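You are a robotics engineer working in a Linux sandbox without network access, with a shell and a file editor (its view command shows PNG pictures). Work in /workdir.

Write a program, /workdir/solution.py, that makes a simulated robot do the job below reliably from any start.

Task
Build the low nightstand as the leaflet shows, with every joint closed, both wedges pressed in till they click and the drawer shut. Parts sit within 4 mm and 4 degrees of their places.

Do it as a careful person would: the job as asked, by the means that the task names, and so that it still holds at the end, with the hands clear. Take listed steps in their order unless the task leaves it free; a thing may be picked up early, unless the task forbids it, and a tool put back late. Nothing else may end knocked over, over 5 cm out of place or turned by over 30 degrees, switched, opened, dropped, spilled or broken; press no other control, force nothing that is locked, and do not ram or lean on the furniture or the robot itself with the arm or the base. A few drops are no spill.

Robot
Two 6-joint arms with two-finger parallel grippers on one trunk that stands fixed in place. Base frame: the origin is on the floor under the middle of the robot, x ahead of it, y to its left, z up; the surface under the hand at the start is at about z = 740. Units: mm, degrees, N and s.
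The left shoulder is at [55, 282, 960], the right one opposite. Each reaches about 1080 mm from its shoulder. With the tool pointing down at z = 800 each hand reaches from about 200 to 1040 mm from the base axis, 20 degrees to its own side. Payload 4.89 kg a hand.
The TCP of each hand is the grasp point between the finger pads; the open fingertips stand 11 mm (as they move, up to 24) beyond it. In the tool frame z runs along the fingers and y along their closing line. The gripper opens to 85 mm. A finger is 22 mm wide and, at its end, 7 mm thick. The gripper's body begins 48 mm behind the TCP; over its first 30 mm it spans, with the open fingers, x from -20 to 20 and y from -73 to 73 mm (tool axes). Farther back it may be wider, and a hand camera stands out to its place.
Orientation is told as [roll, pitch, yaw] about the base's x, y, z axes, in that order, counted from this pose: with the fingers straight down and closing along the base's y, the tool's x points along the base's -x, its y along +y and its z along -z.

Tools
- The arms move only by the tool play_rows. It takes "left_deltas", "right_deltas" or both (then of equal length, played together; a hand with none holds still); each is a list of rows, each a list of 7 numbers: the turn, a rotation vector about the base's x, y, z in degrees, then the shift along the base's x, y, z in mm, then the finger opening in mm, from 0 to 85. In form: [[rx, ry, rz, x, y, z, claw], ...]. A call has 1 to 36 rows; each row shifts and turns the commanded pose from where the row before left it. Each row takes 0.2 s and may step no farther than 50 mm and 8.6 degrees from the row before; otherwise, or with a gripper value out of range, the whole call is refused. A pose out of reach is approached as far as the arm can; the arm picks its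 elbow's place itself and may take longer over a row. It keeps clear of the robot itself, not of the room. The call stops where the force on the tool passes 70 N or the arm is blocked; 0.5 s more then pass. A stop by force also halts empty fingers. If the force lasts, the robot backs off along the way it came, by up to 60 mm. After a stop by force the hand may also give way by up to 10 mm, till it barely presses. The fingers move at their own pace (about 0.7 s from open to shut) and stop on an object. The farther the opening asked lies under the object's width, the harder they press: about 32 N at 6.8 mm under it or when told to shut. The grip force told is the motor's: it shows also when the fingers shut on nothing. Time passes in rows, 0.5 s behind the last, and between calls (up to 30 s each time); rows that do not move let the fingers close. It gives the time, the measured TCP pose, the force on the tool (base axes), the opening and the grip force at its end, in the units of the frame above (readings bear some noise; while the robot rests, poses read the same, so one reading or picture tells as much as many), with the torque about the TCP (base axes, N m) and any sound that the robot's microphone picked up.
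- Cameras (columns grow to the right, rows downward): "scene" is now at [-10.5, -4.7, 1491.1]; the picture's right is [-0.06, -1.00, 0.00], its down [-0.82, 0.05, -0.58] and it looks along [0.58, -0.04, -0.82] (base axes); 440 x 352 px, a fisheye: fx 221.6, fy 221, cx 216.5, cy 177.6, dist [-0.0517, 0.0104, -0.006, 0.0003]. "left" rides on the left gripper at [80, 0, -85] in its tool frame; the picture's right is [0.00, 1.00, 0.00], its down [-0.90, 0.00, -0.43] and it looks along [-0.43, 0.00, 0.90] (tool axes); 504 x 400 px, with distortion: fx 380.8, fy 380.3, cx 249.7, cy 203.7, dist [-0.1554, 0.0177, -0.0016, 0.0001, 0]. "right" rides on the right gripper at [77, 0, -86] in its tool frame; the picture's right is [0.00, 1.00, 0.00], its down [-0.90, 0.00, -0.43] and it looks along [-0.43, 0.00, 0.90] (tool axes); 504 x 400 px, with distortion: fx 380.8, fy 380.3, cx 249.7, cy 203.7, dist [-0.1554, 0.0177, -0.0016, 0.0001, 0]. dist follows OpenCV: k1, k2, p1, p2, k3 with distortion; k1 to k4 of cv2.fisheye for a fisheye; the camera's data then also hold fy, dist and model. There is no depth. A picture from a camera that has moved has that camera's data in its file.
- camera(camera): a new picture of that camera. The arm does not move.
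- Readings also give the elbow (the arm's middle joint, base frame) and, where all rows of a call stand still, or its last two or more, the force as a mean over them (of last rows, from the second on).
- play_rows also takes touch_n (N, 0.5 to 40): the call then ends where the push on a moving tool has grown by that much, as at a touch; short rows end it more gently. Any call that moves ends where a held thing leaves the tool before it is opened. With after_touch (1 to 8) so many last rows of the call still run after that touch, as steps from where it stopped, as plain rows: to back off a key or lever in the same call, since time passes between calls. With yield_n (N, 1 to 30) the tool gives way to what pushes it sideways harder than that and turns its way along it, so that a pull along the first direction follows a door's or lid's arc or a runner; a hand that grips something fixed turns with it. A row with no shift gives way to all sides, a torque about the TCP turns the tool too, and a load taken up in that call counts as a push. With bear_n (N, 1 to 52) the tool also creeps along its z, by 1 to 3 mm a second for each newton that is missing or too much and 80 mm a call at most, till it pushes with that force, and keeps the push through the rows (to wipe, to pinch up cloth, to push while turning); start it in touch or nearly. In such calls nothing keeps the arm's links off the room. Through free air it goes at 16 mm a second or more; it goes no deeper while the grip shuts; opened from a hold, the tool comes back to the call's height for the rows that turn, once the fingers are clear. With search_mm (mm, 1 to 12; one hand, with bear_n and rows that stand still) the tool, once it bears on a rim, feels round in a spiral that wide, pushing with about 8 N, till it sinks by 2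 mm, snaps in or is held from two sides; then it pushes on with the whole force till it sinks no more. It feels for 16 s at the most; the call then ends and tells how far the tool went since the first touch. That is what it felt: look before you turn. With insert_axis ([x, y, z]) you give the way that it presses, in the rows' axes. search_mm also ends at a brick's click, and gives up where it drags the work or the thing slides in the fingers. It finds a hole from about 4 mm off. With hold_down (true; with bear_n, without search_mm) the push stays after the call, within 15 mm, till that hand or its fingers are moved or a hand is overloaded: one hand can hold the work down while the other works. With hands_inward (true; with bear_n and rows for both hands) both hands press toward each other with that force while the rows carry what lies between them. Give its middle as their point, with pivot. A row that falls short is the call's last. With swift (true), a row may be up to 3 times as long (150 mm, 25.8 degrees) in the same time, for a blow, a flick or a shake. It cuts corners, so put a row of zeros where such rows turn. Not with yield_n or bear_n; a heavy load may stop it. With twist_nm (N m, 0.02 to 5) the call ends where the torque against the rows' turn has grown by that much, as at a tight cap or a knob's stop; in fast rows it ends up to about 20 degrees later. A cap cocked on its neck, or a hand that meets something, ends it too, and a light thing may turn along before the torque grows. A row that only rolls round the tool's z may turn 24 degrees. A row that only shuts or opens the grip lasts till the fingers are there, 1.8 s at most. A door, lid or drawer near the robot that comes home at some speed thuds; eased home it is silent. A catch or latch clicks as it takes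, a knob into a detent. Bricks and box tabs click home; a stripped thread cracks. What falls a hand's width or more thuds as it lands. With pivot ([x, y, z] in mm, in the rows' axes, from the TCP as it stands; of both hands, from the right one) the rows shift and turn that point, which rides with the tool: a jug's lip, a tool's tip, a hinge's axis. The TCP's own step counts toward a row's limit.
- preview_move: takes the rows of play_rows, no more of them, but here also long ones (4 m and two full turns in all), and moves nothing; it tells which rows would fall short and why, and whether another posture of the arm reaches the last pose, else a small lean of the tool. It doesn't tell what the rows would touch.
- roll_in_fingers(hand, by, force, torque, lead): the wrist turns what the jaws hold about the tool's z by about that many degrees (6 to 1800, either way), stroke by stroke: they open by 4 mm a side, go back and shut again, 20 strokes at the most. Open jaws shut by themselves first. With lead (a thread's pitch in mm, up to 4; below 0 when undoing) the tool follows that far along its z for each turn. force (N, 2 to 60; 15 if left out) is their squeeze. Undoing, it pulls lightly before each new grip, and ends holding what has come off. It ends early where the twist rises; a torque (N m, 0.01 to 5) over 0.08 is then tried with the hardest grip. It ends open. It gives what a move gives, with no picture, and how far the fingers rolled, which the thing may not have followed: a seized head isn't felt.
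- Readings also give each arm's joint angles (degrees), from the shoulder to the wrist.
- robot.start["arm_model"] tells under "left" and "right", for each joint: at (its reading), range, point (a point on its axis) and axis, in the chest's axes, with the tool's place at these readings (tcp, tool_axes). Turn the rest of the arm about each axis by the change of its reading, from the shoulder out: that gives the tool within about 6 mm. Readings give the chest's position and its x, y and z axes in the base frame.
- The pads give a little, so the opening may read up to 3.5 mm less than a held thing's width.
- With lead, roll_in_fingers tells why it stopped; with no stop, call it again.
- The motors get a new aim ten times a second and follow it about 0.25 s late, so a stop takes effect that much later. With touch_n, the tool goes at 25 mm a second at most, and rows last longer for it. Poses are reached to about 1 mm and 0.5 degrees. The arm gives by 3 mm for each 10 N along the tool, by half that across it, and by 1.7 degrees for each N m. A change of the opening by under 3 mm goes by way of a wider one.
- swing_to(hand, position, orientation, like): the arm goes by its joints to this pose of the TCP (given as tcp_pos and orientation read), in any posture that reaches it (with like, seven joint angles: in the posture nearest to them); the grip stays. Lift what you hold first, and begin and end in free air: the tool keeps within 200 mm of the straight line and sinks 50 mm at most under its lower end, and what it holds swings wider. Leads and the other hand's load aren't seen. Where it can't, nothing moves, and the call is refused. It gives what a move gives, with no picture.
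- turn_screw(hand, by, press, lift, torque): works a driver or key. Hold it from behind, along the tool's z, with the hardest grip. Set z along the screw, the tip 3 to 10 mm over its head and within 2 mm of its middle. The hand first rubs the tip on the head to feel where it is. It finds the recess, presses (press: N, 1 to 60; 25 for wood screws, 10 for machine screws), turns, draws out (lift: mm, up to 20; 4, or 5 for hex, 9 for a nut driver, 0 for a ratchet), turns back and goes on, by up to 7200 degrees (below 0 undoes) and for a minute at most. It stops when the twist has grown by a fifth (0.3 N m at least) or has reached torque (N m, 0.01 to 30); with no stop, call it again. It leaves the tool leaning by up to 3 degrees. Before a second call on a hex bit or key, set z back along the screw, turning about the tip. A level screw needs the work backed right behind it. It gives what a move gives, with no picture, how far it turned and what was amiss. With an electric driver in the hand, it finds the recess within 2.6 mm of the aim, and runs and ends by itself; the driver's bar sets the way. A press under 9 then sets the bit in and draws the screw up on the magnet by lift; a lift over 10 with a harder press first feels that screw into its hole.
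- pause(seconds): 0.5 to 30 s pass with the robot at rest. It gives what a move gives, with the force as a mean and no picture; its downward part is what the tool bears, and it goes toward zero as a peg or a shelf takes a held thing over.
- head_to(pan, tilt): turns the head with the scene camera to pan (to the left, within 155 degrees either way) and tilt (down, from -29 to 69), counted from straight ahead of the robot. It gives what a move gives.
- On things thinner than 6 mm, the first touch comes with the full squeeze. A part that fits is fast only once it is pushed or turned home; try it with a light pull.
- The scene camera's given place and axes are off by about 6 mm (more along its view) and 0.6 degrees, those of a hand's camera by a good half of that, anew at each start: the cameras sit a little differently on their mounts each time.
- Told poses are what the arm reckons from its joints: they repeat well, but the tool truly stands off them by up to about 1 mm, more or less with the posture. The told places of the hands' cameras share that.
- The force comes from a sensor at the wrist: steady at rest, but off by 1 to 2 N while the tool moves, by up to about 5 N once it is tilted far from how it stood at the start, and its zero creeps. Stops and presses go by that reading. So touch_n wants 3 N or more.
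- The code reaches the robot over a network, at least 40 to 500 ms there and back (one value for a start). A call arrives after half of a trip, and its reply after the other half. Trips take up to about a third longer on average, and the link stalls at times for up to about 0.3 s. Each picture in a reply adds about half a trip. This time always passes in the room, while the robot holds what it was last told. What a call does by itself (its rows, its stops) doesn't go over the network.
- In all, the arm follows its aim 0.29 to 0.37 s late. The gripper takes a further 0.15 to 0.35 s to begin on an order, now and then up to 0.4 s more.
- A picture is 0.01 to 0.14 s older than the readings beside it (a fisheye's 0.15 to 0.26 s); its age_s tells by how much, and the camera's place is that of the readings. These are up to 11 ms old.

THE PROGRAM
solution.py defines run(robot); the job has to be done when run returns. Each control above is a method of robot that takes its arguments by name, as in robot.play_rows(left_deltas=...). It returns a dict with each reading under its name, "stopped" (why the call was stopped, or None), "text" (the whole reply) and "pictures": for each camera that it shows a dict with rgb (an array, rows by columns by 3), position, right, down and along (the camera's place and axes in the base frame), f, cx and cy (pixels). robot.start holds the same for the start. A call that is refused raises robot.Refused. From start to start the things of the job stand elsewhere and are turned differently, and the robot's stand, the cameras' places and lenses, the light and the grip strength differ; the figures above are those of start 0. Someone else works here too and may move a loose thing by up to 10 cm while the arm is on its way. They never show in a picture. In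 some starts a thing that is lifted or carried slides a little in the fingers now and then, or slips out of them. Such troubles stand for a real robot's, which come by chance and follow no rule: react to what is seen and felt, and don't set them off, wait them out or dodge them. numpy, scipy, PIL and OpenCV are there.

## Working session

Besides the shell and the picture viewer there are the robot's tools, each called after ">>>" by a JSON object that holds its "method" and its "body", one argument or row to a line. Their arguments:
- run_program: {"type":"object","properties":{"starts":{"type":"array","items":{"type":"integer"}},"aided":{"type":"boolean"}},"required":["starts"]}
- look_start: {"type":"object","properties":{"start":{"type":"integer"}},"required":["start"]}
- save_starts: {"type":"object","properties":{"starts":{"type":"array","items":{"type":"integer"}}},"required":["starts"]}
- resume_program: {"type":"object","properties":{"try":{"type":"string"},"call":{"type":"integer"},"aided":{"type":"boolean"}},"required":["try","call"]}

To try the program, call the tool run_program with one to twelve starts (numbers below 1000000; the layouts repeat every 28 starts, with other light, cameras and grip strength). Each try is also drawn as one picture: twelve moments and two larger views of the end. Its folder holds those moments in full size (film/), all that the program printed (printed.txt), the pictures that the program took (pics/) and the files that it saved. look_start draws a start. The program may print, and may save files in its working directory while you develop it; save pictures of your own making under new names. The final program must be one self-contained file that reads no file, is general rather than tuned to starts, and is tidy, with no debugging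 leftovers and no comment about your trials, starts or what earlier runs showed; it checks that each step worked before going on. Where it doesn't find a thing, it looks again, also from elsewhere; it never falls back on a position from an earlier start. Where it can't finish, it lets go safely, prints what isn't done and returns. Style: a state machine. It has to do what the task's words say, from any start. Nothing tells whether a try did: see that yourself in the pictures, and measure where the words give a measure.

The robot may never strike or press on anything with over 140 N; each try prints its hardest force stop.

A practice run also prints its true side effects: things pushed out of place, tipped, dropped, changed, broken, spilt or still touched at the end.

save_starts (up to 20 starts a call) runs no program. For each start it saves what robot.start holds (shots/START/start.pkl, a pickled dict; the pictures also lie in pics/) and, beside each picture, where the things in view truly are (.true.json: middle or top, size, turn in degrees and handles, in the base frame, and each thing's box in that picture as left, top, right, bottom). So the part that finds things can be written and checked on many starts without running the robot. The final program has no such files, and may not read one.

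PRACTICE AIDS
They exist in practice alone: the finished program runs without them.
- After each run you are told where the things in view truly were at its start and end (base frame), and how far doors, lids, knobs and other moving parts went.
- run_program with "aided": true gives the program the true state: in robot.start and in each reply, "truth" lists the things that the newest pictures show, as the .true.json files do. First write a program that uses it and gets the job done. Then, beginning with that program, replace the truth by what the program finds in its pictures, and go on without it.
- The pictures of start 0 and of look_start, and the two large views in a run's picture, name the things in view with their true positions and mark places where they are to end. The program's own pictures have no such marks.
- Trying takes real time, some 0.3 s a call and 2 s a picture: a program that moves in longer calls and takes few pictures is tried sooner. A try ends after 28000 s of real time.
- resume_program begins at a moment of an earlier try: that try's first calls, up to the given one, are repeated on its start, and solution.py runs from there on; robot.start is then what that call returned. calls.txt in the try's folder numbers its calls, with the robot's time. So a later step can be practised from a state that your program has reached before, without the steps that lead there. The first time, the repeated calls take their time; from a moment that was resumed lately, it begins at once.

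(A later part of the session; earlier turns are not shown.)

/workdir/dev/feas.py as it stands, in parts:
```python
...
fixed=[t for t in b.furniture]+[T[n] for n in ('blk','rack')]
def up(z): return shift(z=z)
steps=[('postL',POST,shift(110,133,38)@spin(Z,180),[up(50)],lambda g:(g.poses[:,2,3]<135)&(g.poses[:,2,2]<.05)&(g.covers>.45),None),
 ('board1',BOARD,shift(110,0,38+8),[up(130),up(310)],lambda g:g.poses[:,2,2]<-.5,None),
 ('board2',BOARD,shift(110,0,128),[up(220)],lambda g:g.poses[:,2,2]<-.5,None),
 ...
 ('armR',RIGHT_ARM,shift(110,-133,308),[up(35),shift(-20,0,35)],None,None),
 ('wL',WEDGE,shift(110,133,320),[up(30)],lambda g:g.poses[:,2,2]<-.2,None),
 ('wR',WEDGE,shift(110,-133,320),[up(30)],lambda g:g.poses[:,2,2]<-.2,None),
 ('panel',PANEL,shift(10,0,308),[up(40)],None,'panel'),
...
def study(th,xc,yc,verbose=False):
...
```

```bash
cd /workdir; sed -i "s/shift(110,133,320)/shift(110,133,329)/; s/shift(110,-133,320)/shift(110,-133,329)/; s/shift(110,0,38+8)/shift(110,0,38+DROP)/; s/^def up(z)/DROP=int(os.environ.get('DROP',8))\ndef up(z)/; s/\[up(130),up(310)\]/[up(130),up(310-DROP)]/" dev/feas.py
cat > /tmp/t.py <<'E'
__name__='x'; exec(open('/workdir/dev/feas.py').read())
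print(' '*12,'   |    '.join('%6s'%s[0] for s in steps))
for a in [(-90,770,-300),(-90,790,-300),(-90,810,-300),(-90,830,-300),(-80,810,-315),(-100,810,-315),(0,750,-325),(0,770,-325),(0,790,-325),(0,815,-325),(-20,790,-345),(-45,800,-365),(20,790,-345),(-180,820,-325),(-180,910,-150),(-150,960,-150),(-135,970,-200),(-135,900,-330)]: study(*a)
study(-90,790,-300,True); study(0,770,-325,True)
E
DROP=25 python /tmp/t.py | cut -c1-230
```

```text
              postL   |    board1   |    board2   |    board3   |      armL   |      armR   |        wL   |        wR   |     panel   |    drawer
-90 770 -300   -  /r 0.2 |   -  /r 0.0 |   -  /r 0.0 |   -  /r 0.0 |   -  /  -   | l 1.1/r 0.7 |   -  /r 1.3 | l 2.0/r 1.0 | l 0.0/  -   | l 0.2/  -  
-90 790 -300   -  /r 0.2 |   -  /r 0.1 |   -  /r 0.0 |   -  /r 0.0 |   -  /  -   | l 1.1/r 0.7 |   -  /r 1.3 | l 3.2/r 1.0 | l 0.0/  -   | l 0.3/  -  
-90 810 -300   -  /  -   |   -  /r 0.4 |   -  /r 0.0 |   -  /r 0.0 |   -  /  -   | l 1.1/r 0.7 |   -  /r 1.3 |   -  /r 1.0 | l 0.0/  -   | l 0.4/  -  
-90 830 -300   -  /  -   |   -  /r 1.0 |   -  /r 0.0 |   -  /r 0.0 |   -  /  -   | l 1.1/r 0.7 |   -  /r 1.3 |   -  /r 1.0 | l 0.4/  -   | l 0.4/  -  
-80 810 -315   -  /r 0.2 |   -  /r 0.5 |   -  /r 0.0 |   -  /r 0.0 |   -  /  -   | l 1.1/r 0.7 |   -  /r 1.3 |   -  /r 1.0 | l 0.0/  -   | l 0.1/  -  
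-100 810 -315   -  /r 0.2 |   -  /r 0.1 |   -  /r 0.0 |   -  /r 0.0 |   -  /  -   | l 1.1/r 0.7 |   -  /r 1.3 |   -  /r 1.0 | l 0.8/  -   | l 0.8/  -  
0 750 -325 l 0.2/r 0.1 |   -  /r 1.6 |   -  /r 1.1 |   -  /r 0.8 | l 1.1/r 0.7 |   -  /r 0.7 | l 3.0/r 1.3 |   -  /r 1.3 | l 4.1/  -   |   -  /  -  
0 770 -325 l 0.4/r 0.1 |   -  /  -   |   -  /  -   |   -  /  -   | l 1.1/r 0.7 |   -  /r 0.7 |   -  /r 1.3 |   -  /r 1.9 |   -  /  -   |   -  /  -  
0 790 -325 l 1.5/r 0.1 |   -  /  -   |   -  /  -   |   -  /  -   | l 1.1/r 0.7 |   -  /r 0.7 |   -  /r 2.1 |   -  /r 1.9 |   -  /  -   |   -  /  -  
0 815 -325   -  /r 0.1 |   -  /  -   |   -  /  -   |   -  /  -   | l 1.2/r 0.7 |   -  /r 0.7 |   -  /r 2.1 |   -  /r 1.9 |   -  /  -   |   -  /  -  
-20 790 -345   -  /r 0.1 |   -  /r 1.6 |   -  /r 0.6 |   -  /r 0.0 | l 1.4/r 0.7 |   -  /r 0.7 |   -  /r 1.3 |   -  /r 1.3 | l 0.3/  -   |   -  /  -  
-45 800 -365   -  /r 0.2 |   -  /r 0.3 |   -  /r 0.0 |   -  /r 0.0 |   -  /r 0.9 |   -  /r 0.7 |   -  /r 1.3 |   -  /r 1.0 | l 0.0/  -   |   -  /  -  
20 790 -345 l 0.2/r 0.1 |   -  /  -   |   -  /r 3.0 |   -  /r 0.8 |   -  /r 0.7 |   -  /r 0.7 | l 1.3/r 1.9 |   -  /r 1.3 |   -  /  -   |   -  /  -  
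-180 820 -325   -  /r 0.1 |   -  /r 0.0 |   -  /r 0.0 | l 2.9/r 0.0 |   -  /r 0.7 | l 2.8/r 0.7 |   -  /r 1.0 | l 1.3/r 1.0 |   -  /  -   |   -  /  -  
-180 910 -150 l 1.3/r 0.1 |   -  /r 0.0 |   -  /r 0.0 | l 1.5/r 0.0 |   -  /r 0.9 | l 1.9/r 2.0 |   -  /r 1.0 | l 1.3/r 1.3 |   -  /  -   |   -  /  -  
-150 960 -150   -  /r 0.2 |   -  /r 2.7 |   -  /r 1.1 | l 1.7/r 0.2 |   -  /r 1.2 |   -  /r 1.1 |   -  /r 1.3 | l 1.3/r 1.3 |   -  /  -   |   -  /  -  
-135 970 -200   -  /r 0.2 |   -  /  -   |   -  /r 0.1 |   -  /r 0.0 |   -  /  -   |   -  /r 1.1 |   -  /r 1.3 | l 1.3/r 1.3 |   -  /  -   |   -  /  -  
-135 900 -330   -  /r 0.2 |   -  /r 0.0 |   -  /r 0.0 |   -  /r 0.0 |   -  /r 1.2 |   -  /r 0.7 |   -  /r 1.3 | l 1.3/r 1.0 |   -  /  -   |   -  /  -  
    postL right 0.2 51 w 34.0 cover 0.9 local [-6.93  0.   69.96] dir [-0.    0.71 -0.71] cam [ 0.   -0.71 -0.71] (array([[ -19.79,   66.54,   34.94,   82.78,   48.29, -116.96]]), array([20.94]))
    board1 right 0.1 35 w 8.0 cover 1.0 local [ 0.   42.   56.19] dir [-0. -0. -1.] cam [-1. -0.  0.] (array([[ -9.25,  45.19,  68.62, 113.81,  90.  ,  -9.25]]), array([50.75]))
    board2 right 0.0 84 w 8.0 cover 1.0 local [ 0.    0.   70.19] dir [-0. -0. -1.] cam [-1. -0.  0.] (array([[ -9.79,  35.42,  73.34, 108.76,  90.  ,  -9.79]]), array([50.21]))
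    board3 right 0.0 250 w 8.0 cover 1.0 local [ 0.    0.   56.19] dir [-0. -0. -1.] cam [-1. -0.  0.] (array([[-9.79, 32.8 , 66.15, 98.95, 90.  , -9.79]]), array([50.21]))
    armR left 1.1 12 w 26.0 cover 0.45 local [-110.94   -4.     32.32] dir [ 0.   -0.71 -0.71] cam [ 0.   -0.71  0.71] (array([[ 33.19,  48.47,  47.14, 124.31,  53.72, 132.77]]), array([33.14]))
    armR right 0.7 90 w 26.0 cover 0.63 local [-109.94   -4.     27.99] dir [-0.    0.26 -0.97] cam [ 0.   -0.97 -0.26] (array([[ -7.48,  12.67,  86.34,  97.01,  75.13, -97.74]]), array([52.52]))
    armR right 2.1 90 w 34.0 cover 0.57 local [-144.1     0.     26.49] dir [-0.    0.5  -0.87] cam [ 0.   -0.87 -0.5 ] (array([[  -9.78,   13.49,   88.2 ,   96.09,   60.48, -101.25]]), array([44.48]))
    wL right 1.3 90 w 6.0 cover 0.37 local [ 0.   -2.9  41.84] dir [ 0.26  0.   -0.97] cam [-0.97 -0.   -0.26] (array([[-8.95, 45.27, 35.95, 96.04, 87.69, -8.65]]), array([21.95]))
    wR left 3.2 2 w 19.0 cover 0.15 local [-9.38  0.   34.41] dir [ 0.   -0.87 -0.5 ] cam [ 0.   -0.5   0.87] (array([[ 36.64,  64.01,  25.07, 135.03,  45.98, 146.09]]), array([11.07]))
    wR right 1.0 235 w 6.0 cover 0.5 local [ 0.    0.   40.22] dir [-0. -0. -1.] cam [-1. -0.  0.] (array([[-12.01,  12.28,  81.24,  93.52,  90.  , -12.01]]), array([47.99]))
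    wR right 1.7 235 w 19.0 cover 0.17 local [ 0.    0.   39.83] dir [-0.  0. -1.] cam [ 0. -1. -0.] (array([[ -12.01,   12.28,   81.29,   93.57,   90.  , -102.01]]), array([47.99]))
    panel left 0.0 27 w 14.0 cover 1.0 local [-100.73   -2.88    7.  ] dir [ 0.26 -0.97  0.  ] cam [-0.97 -0.26  0.  ] (array([[ 20.78,  70.  ,  42.55, 202.55,  35.78,  90.  ]]), array([19.78]))
    drawer left 0.3 18 w 18.0 cover 1.0 local [-9.   -5.45 79.7 ] dir [ 0.5   0.   -0.87] cam [0.87 0.   0.5 ] (array([[  32.6 ,   48.93,   43.8 ,  118.67,  105.63, -151.02]]), array([21.98]))
-90 790 -300   -  /r 0.2 |   -  /r 0.1 |   -  /r 0.0 |   -  /r 0.0 |   -  /  -   | l 1.1/r 0.7 |   -  /r 1.3 | l 3.2/r 1.0 | l 0.0/  -   | l 0.3/  -  
    postL left 0.4 80 w 34.0 cover 0.82 local [ 8.49  0.   77.93] dir [ 0.87 -0.   -0.5 ] cam [-0.5   0.   -0.87] (array([[ 36.49,  81.01,  28.46, 163.78, 121.  ,  20.3 ]]), array([14.46]))
    postL right 0.1 65 w 30.0 cover 0.95 local [  0.     6.31 130.15] dir [ 0.    0.71 -0.71] cam [-0.   -0.71 -0.71] (array([[ -5.86,  53.06,  55.69, 102.91,  45.3 , -98.26]]), array([29.3]))
    postL right 0.2 65 w 34.0 cover 0.9 local [ 6.93  0.   69.96] dir [ 0.71 -0.   -0.71] cam [-0.71  0.   -0.71] (array([[  8.21,  50.12,  86.23, 181.05,  95.79,   5.82]]), array([49.88]))
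    armL left 1.1 10 w 26.0 cover 0.45 local [-110.94    4.     32.32] dir [ 0.71  0.   -0.71] cam [0.71 0.   0.71] (array([[  39.  ,   51.2 ,   44.11,  133.16,  116.42, -150.21]]), array([22.79]))
    armL right 0.7 55 w 26.0 cover 0.63 local [-115.3     4.     27.99] dir [ 0.26  0.   -0.97] cam [-0.97  0.   -0.26] (array([[  8.55,  25.8 ,  72.79, 113.42,  92.2 ,   8.26]]), array([58.79]))
    armR right 0.7 66 w 26.0 cover 0.63 local [-115.3    -4.     27.99] dir [ 0.26  0.   -0.97] cam [-0.97  0.   -0.26] (array([[-15.76,  20.28,  80.58, 115.32,  85.97, -15.25]]), array([44.24]))
    wL right 1.3 70 w 6.0 cover 0.37 local [ 0.   -9.72 36.61] dir [ 0.    0.87 -0.5 ] cam [0.   0.5  0.87] (array([[-8.8 , 48.92, 39.19, 73.27, 31.15, 72.8 ]]), array([15.15]))
    wL right 1.9 70 w 19.0 cover 0.15 local [-2.8   0.   39.46] dir [ 0.26  0.   -0.97] cam [-0.97  0.   -0.26] (array([[ 7.03, 43.16, 40.03, 98.08, 91.81,  6.79]]), array([26.03]))
    wR right 2.3 54 w 6.0 cover 0.32 local [ 0.    5.72 36.61] dir [ 0.   -0.87 -0.5 ] cam [ 0.    0.5  -0.87] (array([[  3.01,  52.4 ,  35.21,  82.41, 149.86,  96.  ]]), array([14.14]))
    wR right 1.9 54 w 19.0 cover 0.15 local [-2.8   0.   39.46] dir [ 0.26  0.   -0.97] cam [-0.97  0.   -0.26] (array([[-13.1 ,  36.86,  50.67, 102.15,  86.64, -12.67]]), array([36.67]))
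0 770 -325 l 0.4/r 0.1 |   -  /  -   |   -  /  -   |   -  /  -   | l 1.1/r 0.7 |   -  /r 0.7 |   -  /r 1.3 |   -  /r 1.9 |   -  /  -   |   -  /  -  
```

```bash
cd /workdir; ls -la . src dev runs; wc -l src/*.py dev/*.py
```

```text
.:
total 84
drwxr-xr-x  8 agent agent  4096 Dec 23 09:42 .
drwxr-xr-x 22 root  root   4096 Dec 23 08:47 ..
drwxr-xr-x  2 agent agent  4096 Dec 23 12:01 dev
drwxr-xr-x  2 agent agent  4096 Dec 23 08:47 pics
drwxr-xr-x 17 agent agent  4096 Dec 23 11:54 runs
drwxr-xr-x 22 agent agent  4096 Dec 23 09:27 shots
-rw-r--r--  1 agent agent 50443 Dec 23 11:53 solution.py
drwxr-xr-x  2 agent agent  4096 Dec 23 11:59 src
drwxr-xr-x  3 agent agent  4096 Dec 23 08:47 start0

dev:
total 76
drwxr-xr-x 2 agent agent 4096 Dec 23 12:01 .
drwxr-xr-x 8 agent agent 4096 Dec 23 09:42 ..
-rw-r--r-- 1 agent agent 1327 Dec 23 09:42 ba.py
-rw-r--r-- 1 agent agent 4757 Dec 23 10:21 ba0.py
-rw-r--r-- 1 agent agent  253 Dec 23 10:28 build.py
-rw-r--r-- 1 agent agent 1616 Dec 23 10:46 env.py
-rw-r--r-- 1 agent agent 2766 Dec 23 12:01 feas.py
-rw-r--r-- 1 agent agent 2342 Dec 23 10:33 hook.py
-rwxr-xr-x 1 agent agent  326 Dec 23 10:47 last.sh
-rw-r--r-- 1 agent agent 2030 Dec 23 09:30 lib0.py
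-rw-r--r-- 1 agent agent 1778 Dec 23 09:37 meas.py
-rw-r--r-- 1 agent agent  659 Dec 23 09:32 pk.py
-rw-r--r-- 1 agent agent  484 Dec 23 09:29 up.py
-rw-r--r-- 1 agent agent 2259 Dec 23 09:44 x1.py
-rw-r--r-- 1 agent agent 1390 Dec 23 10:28 x2.py
-rw-r--r-- 1 agent agent 3272 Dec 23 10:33 x3.py
-rw-r--r-- 1 agent agent 1175 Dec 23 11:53 x4.py
-rw-r--r-- 1 agent agent 2740 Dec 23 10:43 xlib.py

runs:
total 68
drwxr-xr-x 17 agent agent 4096 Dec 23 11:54 .
drwxr-xr-x  8 agent agent 4096 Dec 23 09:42 ..
drwxr-xr-x  3 agent agent 4096 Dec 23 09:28 002_start1
drwxr-xr-x  4 agent agent 4096 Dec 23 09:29 003_start0
drwxr-xr-x  4 agent agent 4096 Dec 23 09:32 004_start0
drwxr-xr-x  4 agent agent 4096 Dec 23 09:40 005_start0
drwxr-xr-x  4 agent agent 4096 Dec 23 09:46 006_start0
drwxr-xr-x  4 agent agent 4096 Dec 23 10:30 007_start0
drwxr-xr-x  4 agent agent 4096 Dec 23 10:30 007_start11
drwxr-xr-x  4 agent agent 4096 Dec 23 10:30 007_start13
drwxr-xr-x  4 agent agent 4096 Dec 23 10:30 007_start17
drwxr-xr-x  4 agent agent 4096 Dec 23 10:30 007_start2
drwxr-xr-x  4 agent agent 4096 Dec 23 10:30 007_start4
drwxr-xr-x  4 agent agent 4096 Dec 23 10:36 008_start0
drwxr-xr-x  4 agent agent 4096 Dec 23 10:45 009_start0
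drwxr-xr-x  4 agent agent 4096 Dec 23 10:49 010_start0
drwxr-xr-x  4 agent agent 4096 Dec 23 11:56 011_start0

src:
total 76
drwxr-xr-x 2 agent agent  4096 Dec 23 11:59 .
drwxr-xr-x 8 agent agent  4096 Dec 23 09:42 ..
-rw-r--r-- 1 agent agent  9576 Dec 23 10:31 a_geometry.py
-rw-r--r-- 1 agent agent  4915 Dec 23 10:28 a_kinematics.py
-rw-r--r-- 1 agent agent  2253 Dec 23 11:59 b_parts.py
-rw-r--r-- 1 agent agent 14156 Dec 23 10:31 c_vision.py
-rw-r--r-- 1 agent agent  9906 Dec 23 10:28 d_motion.py
-rw-r--r-- 1 agent agent  1085 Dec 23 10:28 e_bench.py
-rw-r--r-- 1 agent agent  2322 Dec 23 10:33 f_finding.py
-rw-r--r-- 1 agent agent  4990 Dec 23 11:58 g_grasps.py
  232 src/a_geometry.py
   90 src/a_kinematics.py
   48 src/b_parts.py
  248 src/c_vision.py
  214 src/d_motion.py
   27 src/e_bench.py
   38 src/f_finding.py
   86 src/g_grasps.py
   25 dev/ba.py
   74 dev/ba0.py
    4 dev/build.py
   31 dev/env.py
   38 dev/feas.py
   45 dev/hook.py
   42 dev/lib0.py
   29 dev/meas.py
   15 dev/pk.py
   12 dev/up.py
   40 dev/x1.py
   23 dev/x2.py
   48 dev/x3.py
   22 dev/x4.py
   42 dev/xlib.py
 1473 total
```

```bash
cd /workdir; cat src/a_geometry.py src/a_kinematics.py src/b_parts.py
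```

```text
import copy
import functools
import itertools

import cv2
import numpy as np
from scipy.sparse.csgraph import dijkstra
from scipy.spatial.transform import Rotation

# ---------------------------------------------------------------------------
# Frames (4 x 4 matrices; mm and degrees)
# ---------------------------------------------------------------------------
X, Y, Z = np.eye(3)
TOOL_DOWN = np.diag([-1.0, 1.0, -1.0])
inv = np.linalg.inv
norm = np.linalg.norm


def frame(rotation=None, origin=(0, 0, 0)):
    out = np.eye(4)
    if rotation is not None:
        out[:3, :3] = rotation
    out[:3, 3] = origin
    return out


def shift(x=0.0, y=0.0, z=0.0):
    return frame(None, (x, y, z))


def turn(vector):
    return Rotation.from_rotvec(np.array(vector, float), degrees=True).as_matrix()


def spin(axis, degrees):
    return frame(turn(np.asarray(axis) * degrees))


def turn_vector(rotation):
    return Rotation.from_matrix(rotation).as_rotvec(degrees=True)


def small_move(six):
    return frame(turn(six[3:]), six[:3])


def moved(pose, by):
    """The pose shifted along the axes that it is given in."""
    return frame(pose[:3, :3], pose[:3, 3] + by)


def place(pose, points):
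    return np.asarray(points, float) @ pose[:3, :3].T + pose[:3, 3]


def unit(vector):
    return np.asarray(vector, float) / norm(vector)


def wrap(degrees):
    return (degrees + 180.0) % 360.0 - 180.0


def heading(pose):
    return np.degrees(np.arctan2(pose[1, 0], pose[0, 0]))


def gap(a, b):
    """Distance and angle between two poses."""
    return norm(a[:3, 3] - b[:3, 3]), norm(turn_vector(a[:3, :3] @ b[:3, :3].T))


def blend(a, b, share):
    rotation = turn(share * turn_vector(b[:3, :3] @ a[:3, :3].T)) @ a[:3, :3]
    return frame(rotation, a[:3, 3] + share * (b[:3, 3] - a[:3, 3]))


def tool_at(origin, lean=0.0, yaw=0.0, roll=0.0):
    """A tool that points down, is leant forward, then yawed, and is rolled about its own z."""
    return frame(turn(Z * yaw) @ turn(-Y * lean) @ TOOL_DOWN @ turn(Z * roll), origin)


def tool_along(origin, pointing, camera_side):
    """A tool with its fingers along one direction and its camera toward another."""
    z = unit(pointing)
    x = unit(np.asarray(camera_side, float) - z * np.dot(camera_side, z))
    return frame(np.column_stack([x, np.cross(z, x), z]), origin)


# ---------------------------------------------------------------------------
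# Shapes: boxes (x0, x1, y0, y1, z0, z1) with boxes cut out of them
# ---------------------------------------------------------------------------
class Shape:
    def __init__(self, solids, cuts=()):
        self.solids = np.sort(np.reshape(np.array(solids, float), (-1, 3, 2)), 2)
        self.cuts = np.sort(np.reshape(np.array(cuts, float), (-1, 3, 2)), 2)
        self.lines = [np.unique(np.concatenate([self.solids, self.cuts])[:, a]) for a in range(3)]
        self.boxes = self._merge(self._cells()) if len(cuts) else self.solids
        self.low, self.high = self.boxes[:, :, 0].min(0), self.boxes[:, :, 1].max(0)
        self.middle = (self.low + self.high) / 2
        self.corners = np.array([c for box in self.boxes for c in itertools.product(*box)])
        self.centroid = np.average(self.boxes.mean(2), 0, np.diff(self.boxes).prod((1, 2)))

    def _cells(self):
        """Which cells of the grid of all box faces are filled."""
        middles = np.stack(np.meshgrid(*[(g[1:] + g[:-1]) / 2 for g in self.lines], indexing="ij"), -1)

        def within(boxes):
            cell = middles[..., None, :]
            return ((cell > boxes[:, :, 0]) & (cell < boxes[:, :, 1])).all(-1).any(-1)

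        return within(self.solids) & ~within(self.cuts)

    def _merge(self, left):
        boxes = []
        while left.any():
            low = np.argwhere(left)[0]
            high = low + 1
            for axis in (2, 1, 0):
                while high[axis] < left.shape[axis]:
                    high[axis] += 1
                    if not left[tuple(map(slice, low, high))].all():
                        high[axis] -= 1
                        break
            left[tuple(map(slice, low, high))] = False
            boxes.append([(self.lines[a][low[a]], self.lines[a][high[a]]) for a in range(3)])
        return np.array(boxes)

    def edges(self):
        filled, edges = np.pad(self._cells(), 1), []
        for a in range(3):
            b, c = (a + 1) % 3, (a + 2) % 3
            cells = np.transpose(filled, (a, b, c)).astype(int)
            around = cells[:, 1:, 1:] + cells[:, :-1, 1:] + cells[:, 1:, :-1] + cells[:, :-1, :-1]
            for j, k in np.ndindex(around.shape[1:]):
                steps = np.diff(around[:, j, k] % 2)
                for first, last in zip(np.flatnonzero(steps > 0), np.flatnonzero(steps < 0)):
                    edge = np.zeros((2, 3))
                    edge[:, a] = self.lines[a][[first, last]]
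                    edge[:, b], edge[:, c] = self.lines[b][j], self.lines[c][k]
                    edges.append(edge)
        return np.array(edges)

    def edge_points(self, spacing, margin=1.0):
        """Points along all edges, with the edges' directions."""
        points, directions = [], []
        for start, end in self.edges:
            length = norm(end - start)
            if length > 2 * margin + 1:
                count = max(1, round((length - 2 * margin) / spacing))
                along = margin + (np.arange(count) + 0.5) * (length - 2 * margin) / count
                points.append(start + np.outer(along / length, end - start))
                directions.append(np.tile((end - start) / length, (count, 1)))
        return np.concatenate(points), np.concatenate(directions)

    def distance(self, points):
        """Distance from points in the shape's frame; below 0 inside."""
        p = points[:, None, :]
        out = np.maximum(self.boxes[:, :, 0] - p, p - self.boxes[:, :, 1])
        return (norm(np.maximum(out, 0), axis=2) + np.minimum(out.max(2), 0)).min(1)

    def hides(self, eye, points):
        """Which points lie behind the shape, seen from the eye (all in the shape's frame)."""
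        rays = points - eye
        rays[np.abs(rays) < 1e-9] = 1e-9
        cuts = (self.boxes - eye[:, None])[None] / rays[:, None, :, None]
        enter = np.minimum(cuts[..., 0], cuts[..., 1]).max(2)
        leave = np.maximum(cuts[..., 0], cuts[..., 1]).min(2)
        length = norm(rays, axis=1)[:, None]
        return (((np.minimum(leave, 1) - enter) * length > 0.05) & (leave > 0)
                & ((1 - enter) * length > 0.6)).any(1)


def mirrored(boxes):
    return [(x0, x1, -y1, -y0, z0, z1) for x0, x1, y0, y1, z0, z1 in boxes]


class Solids:
    """Boxes with rounded edges, for collision checks. A leading array axis may count poses."""

    def __init__(self, centres, axes, halves, radii):
        count = centres.shape[:-1]
        self.centres, self.axes = centres, np.broadcast_to(axes, count + (3, 3))
        self.halves, self.radii = np.broadcast_to(halves, count + (3,)), np.broadcast_to(radii, count)

    @classmethod
    def of(cls, shape, poses):
        rotations = poses[..., None, :3, :3]
        centres = (rotations @ shape.boxes.mean(2)[..., None])[..., 0] + poses[..., None, :3, 3]
        return cls(centres, rotations, np.diff(shape.boxes)[..., 0] / 2, 0.0)

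    @classmethod
    def rods(cls, starts, ends, radii):
        length = norm(ends - starts, axis=-1, keepdims=True)
        z = (ends - starts) / length
        x = np.cross(z, [0.31, 0.57, 0.76])
        x /= norm(x, axis=-1, keepdims=True)
        return cls((starts + ends) / 2, np.stack([x, np.cross(z, x), z], -1), length * Z / 2, np.array(radii))

    @classmethod
    def joined(cls, groups):
        axis = groups[0].radii.ndim - 1
        return cls(*[np.concatenate([getattr(group, name) for group in groups], axis)
                     for name in ("centres", "axes", "halves", "radii")])

    def over(self, count):
        """The arrays with a leading axis of so many poses."""
        size = (count, self.radii.shape[-1])
        return [np.broadcast_to(a, size + tail) for a, tail in
                ((self.centres, (3,)), (self.axes, (3, 3)), (self.halves, (3,)), (self.radii, ()))]

    def clearance(self, other, cap):
        """For each pose the least gap to the other solids (by separating axes), up to the cap."""
        count = len(self.centres) if self.radii.ndim > 1 else 1
        (ca, ra, ha, sa), (cb, rb, hb, sb) = self.over(count), other.over(count)
        local = (ca[:, :, None, None, :] - cb[:, None, :, None, :]) @ rb[:, None]
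        rough = (norm(np.maximum(np.abs(local[..., 0, :]) - hb[:, None], 0), axis=-1)
                 - (norm(ha, axis=-1) + sa)[:, :, None] - sb[:, None])
        n, i, j = np.nonzero(rough < cap)
        out = np.full(count, float(cap))
        if len(n):
            a, b = ra[n, i].swapaxes(1, 2), rb[n, j].swapaxes(1, 2)
            apart = ca[n, i] - cb[n, j]
            outside = local[n, i, j] - np.clip(local[n, i, j], -hb[n, j, None], hb[n, j, None])
            ways = np.concatenate([a, b, np.cross(a[:, :, None], b[:, None]).reshape(-1, 9, 3), outside @ b], 1)
            length = norm(ways, axis=2, keepdims=True)
            ways = np.where(length > 1e-6, ways / np.maximum(length, 1e-6), a[:, :1])
            gaps = (np.abs(ways @ apart[..., None]) - np.abs(ways @ ra[n, i]) @ ha[n, i, :, None]
                    - np.abs(ways @ rb[n, j]) @ hb[n, j, :, None])
            np.minimum.at(out, n, gaps.max((1, 2)) - sa[n, i] - sb[n, j])
        return out


# ---------------------------------------------------------------------------
# The robot's body
# ---------------------------------------------------------------------------
UPPER_ARM, FOREARM, WRIST_OFFSET, WRIST_LINK, TOOL_LENGTH = 425.0, 392.2, 134.0, 100.0, 242.0
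JOINT_LOW = np.array([-60.0, -40, 14, -60, 16, -173])
JOINT_HIGH = np.array([100.0, 100, 150, 265, 164, 173])
PAD_LENGTH, PAD_WIDTH = 37.5, 22.0
CAMERA_SHAPE = Shape([(66, 102, -20, 20, -118, -80), (38, 66, -10, 10, -128, -100)])


def tip_reach(opening):
    """How far the fingertips stand beyond the TCP."""
    return float(np.interp(opening, [0, 15, 34, 50, 60, 70, 85], [24.3, 24.1, 22.8, 20.6, 18.6, 16, 11]))


@functools.lru_cache(None)
def hand_shape(opening, slack=0.0):
    """The fingers and the gripper's body in the tool frame, grown by the slack."""
    w, tip, s = opening / 2, tip_reach(opening), slack
    finger = [(-11 - s, 11 + s, w - s, w + 7 + s, tip - 38, tip + s),
              (-11 - s, 11 + s, w + 7, w + 14 + s, tip - 38, tip - 6 + s),
              (-15 - s, 15 + s, w + 2 - s, w + 22 + s, tip - 50, tip - 29 + s),
              (-20 - s, 20 + s, w + 2 - s, w + 34 + s, tip - 66, tip - 42 + s)]
    body = [(-20 - s, 20 + s, -60 - 0.35 * w - s, 60 + 0.35 * w + s, -95, tip - 66 + s),
            (-38, 38, -38, 38, -135, -95), (-58, -35, -20, 20, -118, -76)]
    return Shape(finger + mirrored(finger) + body)


class Arm:
    """Kinematics of one arm with its elbow up; joint angles come six to a row."""

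    def __init__(self, side):
        self.mirror = np.array([1.0, 1.0 if side == "right" else -1.0, 1.0])
        self.shoulder = np.array([60.0, -420.0, 960.0])

    def _mirrored(self, poses):
        signs = np.append(self.mirror, 1)
        return poses * signs[:, None] * signs

    def _chain(self, joints):
        q = np.radians(joints).T[..., None]
        out, side = np.cos(q[0]) * X + np.sin(q[0]) * Y, np.cos(q[0]) * Y - np.sin(q[0]) * X
        elbow = self.shoulder + UPPER_ARM * (np.sin(q[1]) * out + np.cos(q[1]) * Z)
        wrist = elbow + FOREARM * (np.sin(q[1] + q[2]) * out + np.cos(q[1] + q[2]) * Z)
        pitch = q[1] + q[2] - q[3]
        link = np.cos(pitch) * out - np.sin(pitch) * Z
        z = np.cos(q[4]) * side - np.sin(q[4]) * (np.sin(pitch) * out + np.cos(pitch) * Z)
        x = -np.cos(q[5]) * link - np.sin(q[5]) * np.cross(z, link)
        return side, elbow, wrist, link, wrist + WRIST_OFFSET * side + WRIST_LINK * link, x, z

    def tools(self, joints):
        centre, x, z = self._chain(joints)[-3:]
        poses = np.tile(np.eye(4), (len(joints), 1, 1))
        poses[:, :3] = np.stack([x, np.cross(z, x), z, centre + TOOL_LENGTH * z], -1)
        return self._mirrored(poses)

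    def joints(self, tools):
        """Joint angles for the tool poses, and how many degrees each stays within the limits."""
        tools = self._mirrored(tools)
        x, z = tools[:, :3, 0], tools[:, :3, 2]
        centre = tools[:, :3, 3] - TOOL_LENGTH * z - self.shoulder
        radius = np.maximum(norm(centre[:, :2], axis=1), WRIST_OFFSET + 1)
        swing = np.arctan2(centre[:, 1], centre[:, 0]) - np.arcsin(WRIST_OFFSET / radius)
        out = np.outer(np.cos(swing), X) + np.outer(np.sin(swing), Y)
        bend = np.arccos(np.clip((z * np.cross(Z, out)).sum(1), -1, 1))
        pitch = np.arctan2(-(z * out).sum(1), -z[:, 2])
        link = np.cos(pitch)[:, None] * out - np.outer(np.sin(pitch), Z)
        wrist = centre - WRIST_LINK * link
        far, high = (wrist * out).sum(1), wrist[:, 2]
        cosine = (far ** 2 + high ** 2 - UPPER_ARM ** 2 - FOREARM ** 2) / (2 * UPPER_ARM * FOREARM)
        elbow = np.arccos(np.clip(cosine, -1, 1))
        lift = np.arctan2(far, high) - np.arctan2(FOREARM * np.sin(elbow), UPPER_ARM + FOREARM * np.cos(elbow))
        roll = np.arctan2(-(x * np.cross(z, link)).sum(1), -(x * link).sum(1))
        joints = np.degrees(np.column_stack([swing, lift, elbow, lift + elbow - pitch, bend, roll]))
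        joints[:, 3] = wrap(joints[:, 3] - 100) + 100
        return joints, np.minimum(joints - JOINT_LOW, JOINT_HIGH - joints).min(1)

    def links(self, joints):
        """The upper arm and forearm, and the wrist, as two sets of solids."""
        side, elbow, wrist, link, centre, _, z = self._chain(joints)
        inner = wrist + WRIST_OFFSET * side
        long = [(self.shoulder + 138 * side, elbow + 138 * side, 56), (elbow + 10 * side, elbow + 150 * side, 60),
                (elbow + 7 * side, wrist + 7 * side, 42)]
        short = [(wrist - 12 * side, inner - 6 * side, 43), (inner - 10 * link, centre + 10 * link, 43),
                 (centre - 20 * z, centre + 110 * z, 42)]
        return [Solids.rods(np.stack([rod[0] for rod in rods], 1) * self.mirror,
                            np.stack([rod[1] for rod in rods], 1) * self.mirror, [rod[2] for rod in rods])
                for rods in (long, short)]


# ---------------------------------------------------------------------------
# The parts, each in the axes of the finished nightstand: x to its back, y to its left, z up
# ---------------------------------------------------------------------------
BASE = Shape([(-125, 125, -150, 150, 0, 38)],
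             [(102, 118, 123, 143, 3, 38), (102, 118, -143, -123, 3, 38)])
POST = Shape([(-15, 15, -17, 17, 0, 270), (-8, 8, -10, 10, -34, 298)],
             [(-4.4, 4.4, 10, 17, 0, 270), (-2.3, 2.3, -10, 10, 282, 298)])
BOARD = Shape([(-4, 4, -121.5, 121.5, 0, 90)])
ARM_SOLIDS = [(-216, 15, -17, 17, 0, 28), (-216, -15.2, -17, -1, -80, 0), (-211, -20, -1, 27, -10, 0),
              (-215, -20, -1, 33, -80, -73), (-215, -20, -1, 17.5, -73, -60)]
ARM_CUTS = [(-8.2, 8.2, -10.3, 10.3, 0, 28), (-140, -60, 9, 17, 0, 28)]
RIGHT_ARM = Shape(ARM_SOLIDS, ARM_CUTS)
LEFT_ARM = Shape(mirrored(ARM_SOLIDS), mirrored(ARM_CUTS))
WEDGE = Shape([(-3, 3, -9.5, 9.5, 0, 34)])
PANEL = Shape([(-114.5, 114.5, -114.5, 114.5, 0, 14), (-37, 37, 114.5, 122.5, 0, 14), (-37, 37, -122.5, -114.5, 0, 14)])
DRAWER = Shape([(-18, 0, -150, 150, 0, 99.5), (0, 195, -112.8, 112.8, 0, 52)], [(0, 187, -104.5, 104.5, 5, 52)])
WEDGE_BLOCK = Shape([(-20, 20, -60, 60, 0, 20)])
RACK = Shape([(-60, 60, -100, 100, 0, 27)],
             [(-60, 60, y - 4.5, y + 4.5, 6, 27) for y in (-75, -25, 25)] + [(-60, 60, 67.5, 82.5, 6, 27)])
TABLE_Z = 740.0
TABLE = Shape([(690, 1400, -740, 553, TABLE_Z - 60, TABLE_Z)])
BACKDROP = Shape([(1175, 1400, -740, -100, TABLE_Z, 1150), (1350, 1400, -900, 900, TABLE_Z, 1800)])


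class Thing:
    """Something on the table, or in a hand, or seated in the base (its carrier)."""

    def __init__(self, name, shape, pose):
        self.name, self.shape, self.local, self.carrier = name, shape, pose, None

    @property
    def pose(self):
        return self.local if self.carrier is None else self.carrier.pose @ self.local

    @pose.setter
    def pose(self, pose):
        self.local = pose if self.carrier is None else inv(self.carrier.pose) @ pose

    @property
    def middle(self):
        return place(self.pose, self.shape.middle)

    def pass_to(self, carrier):
        pose = self.pose
        self.carrier = carrier
        self.pose = pose
```

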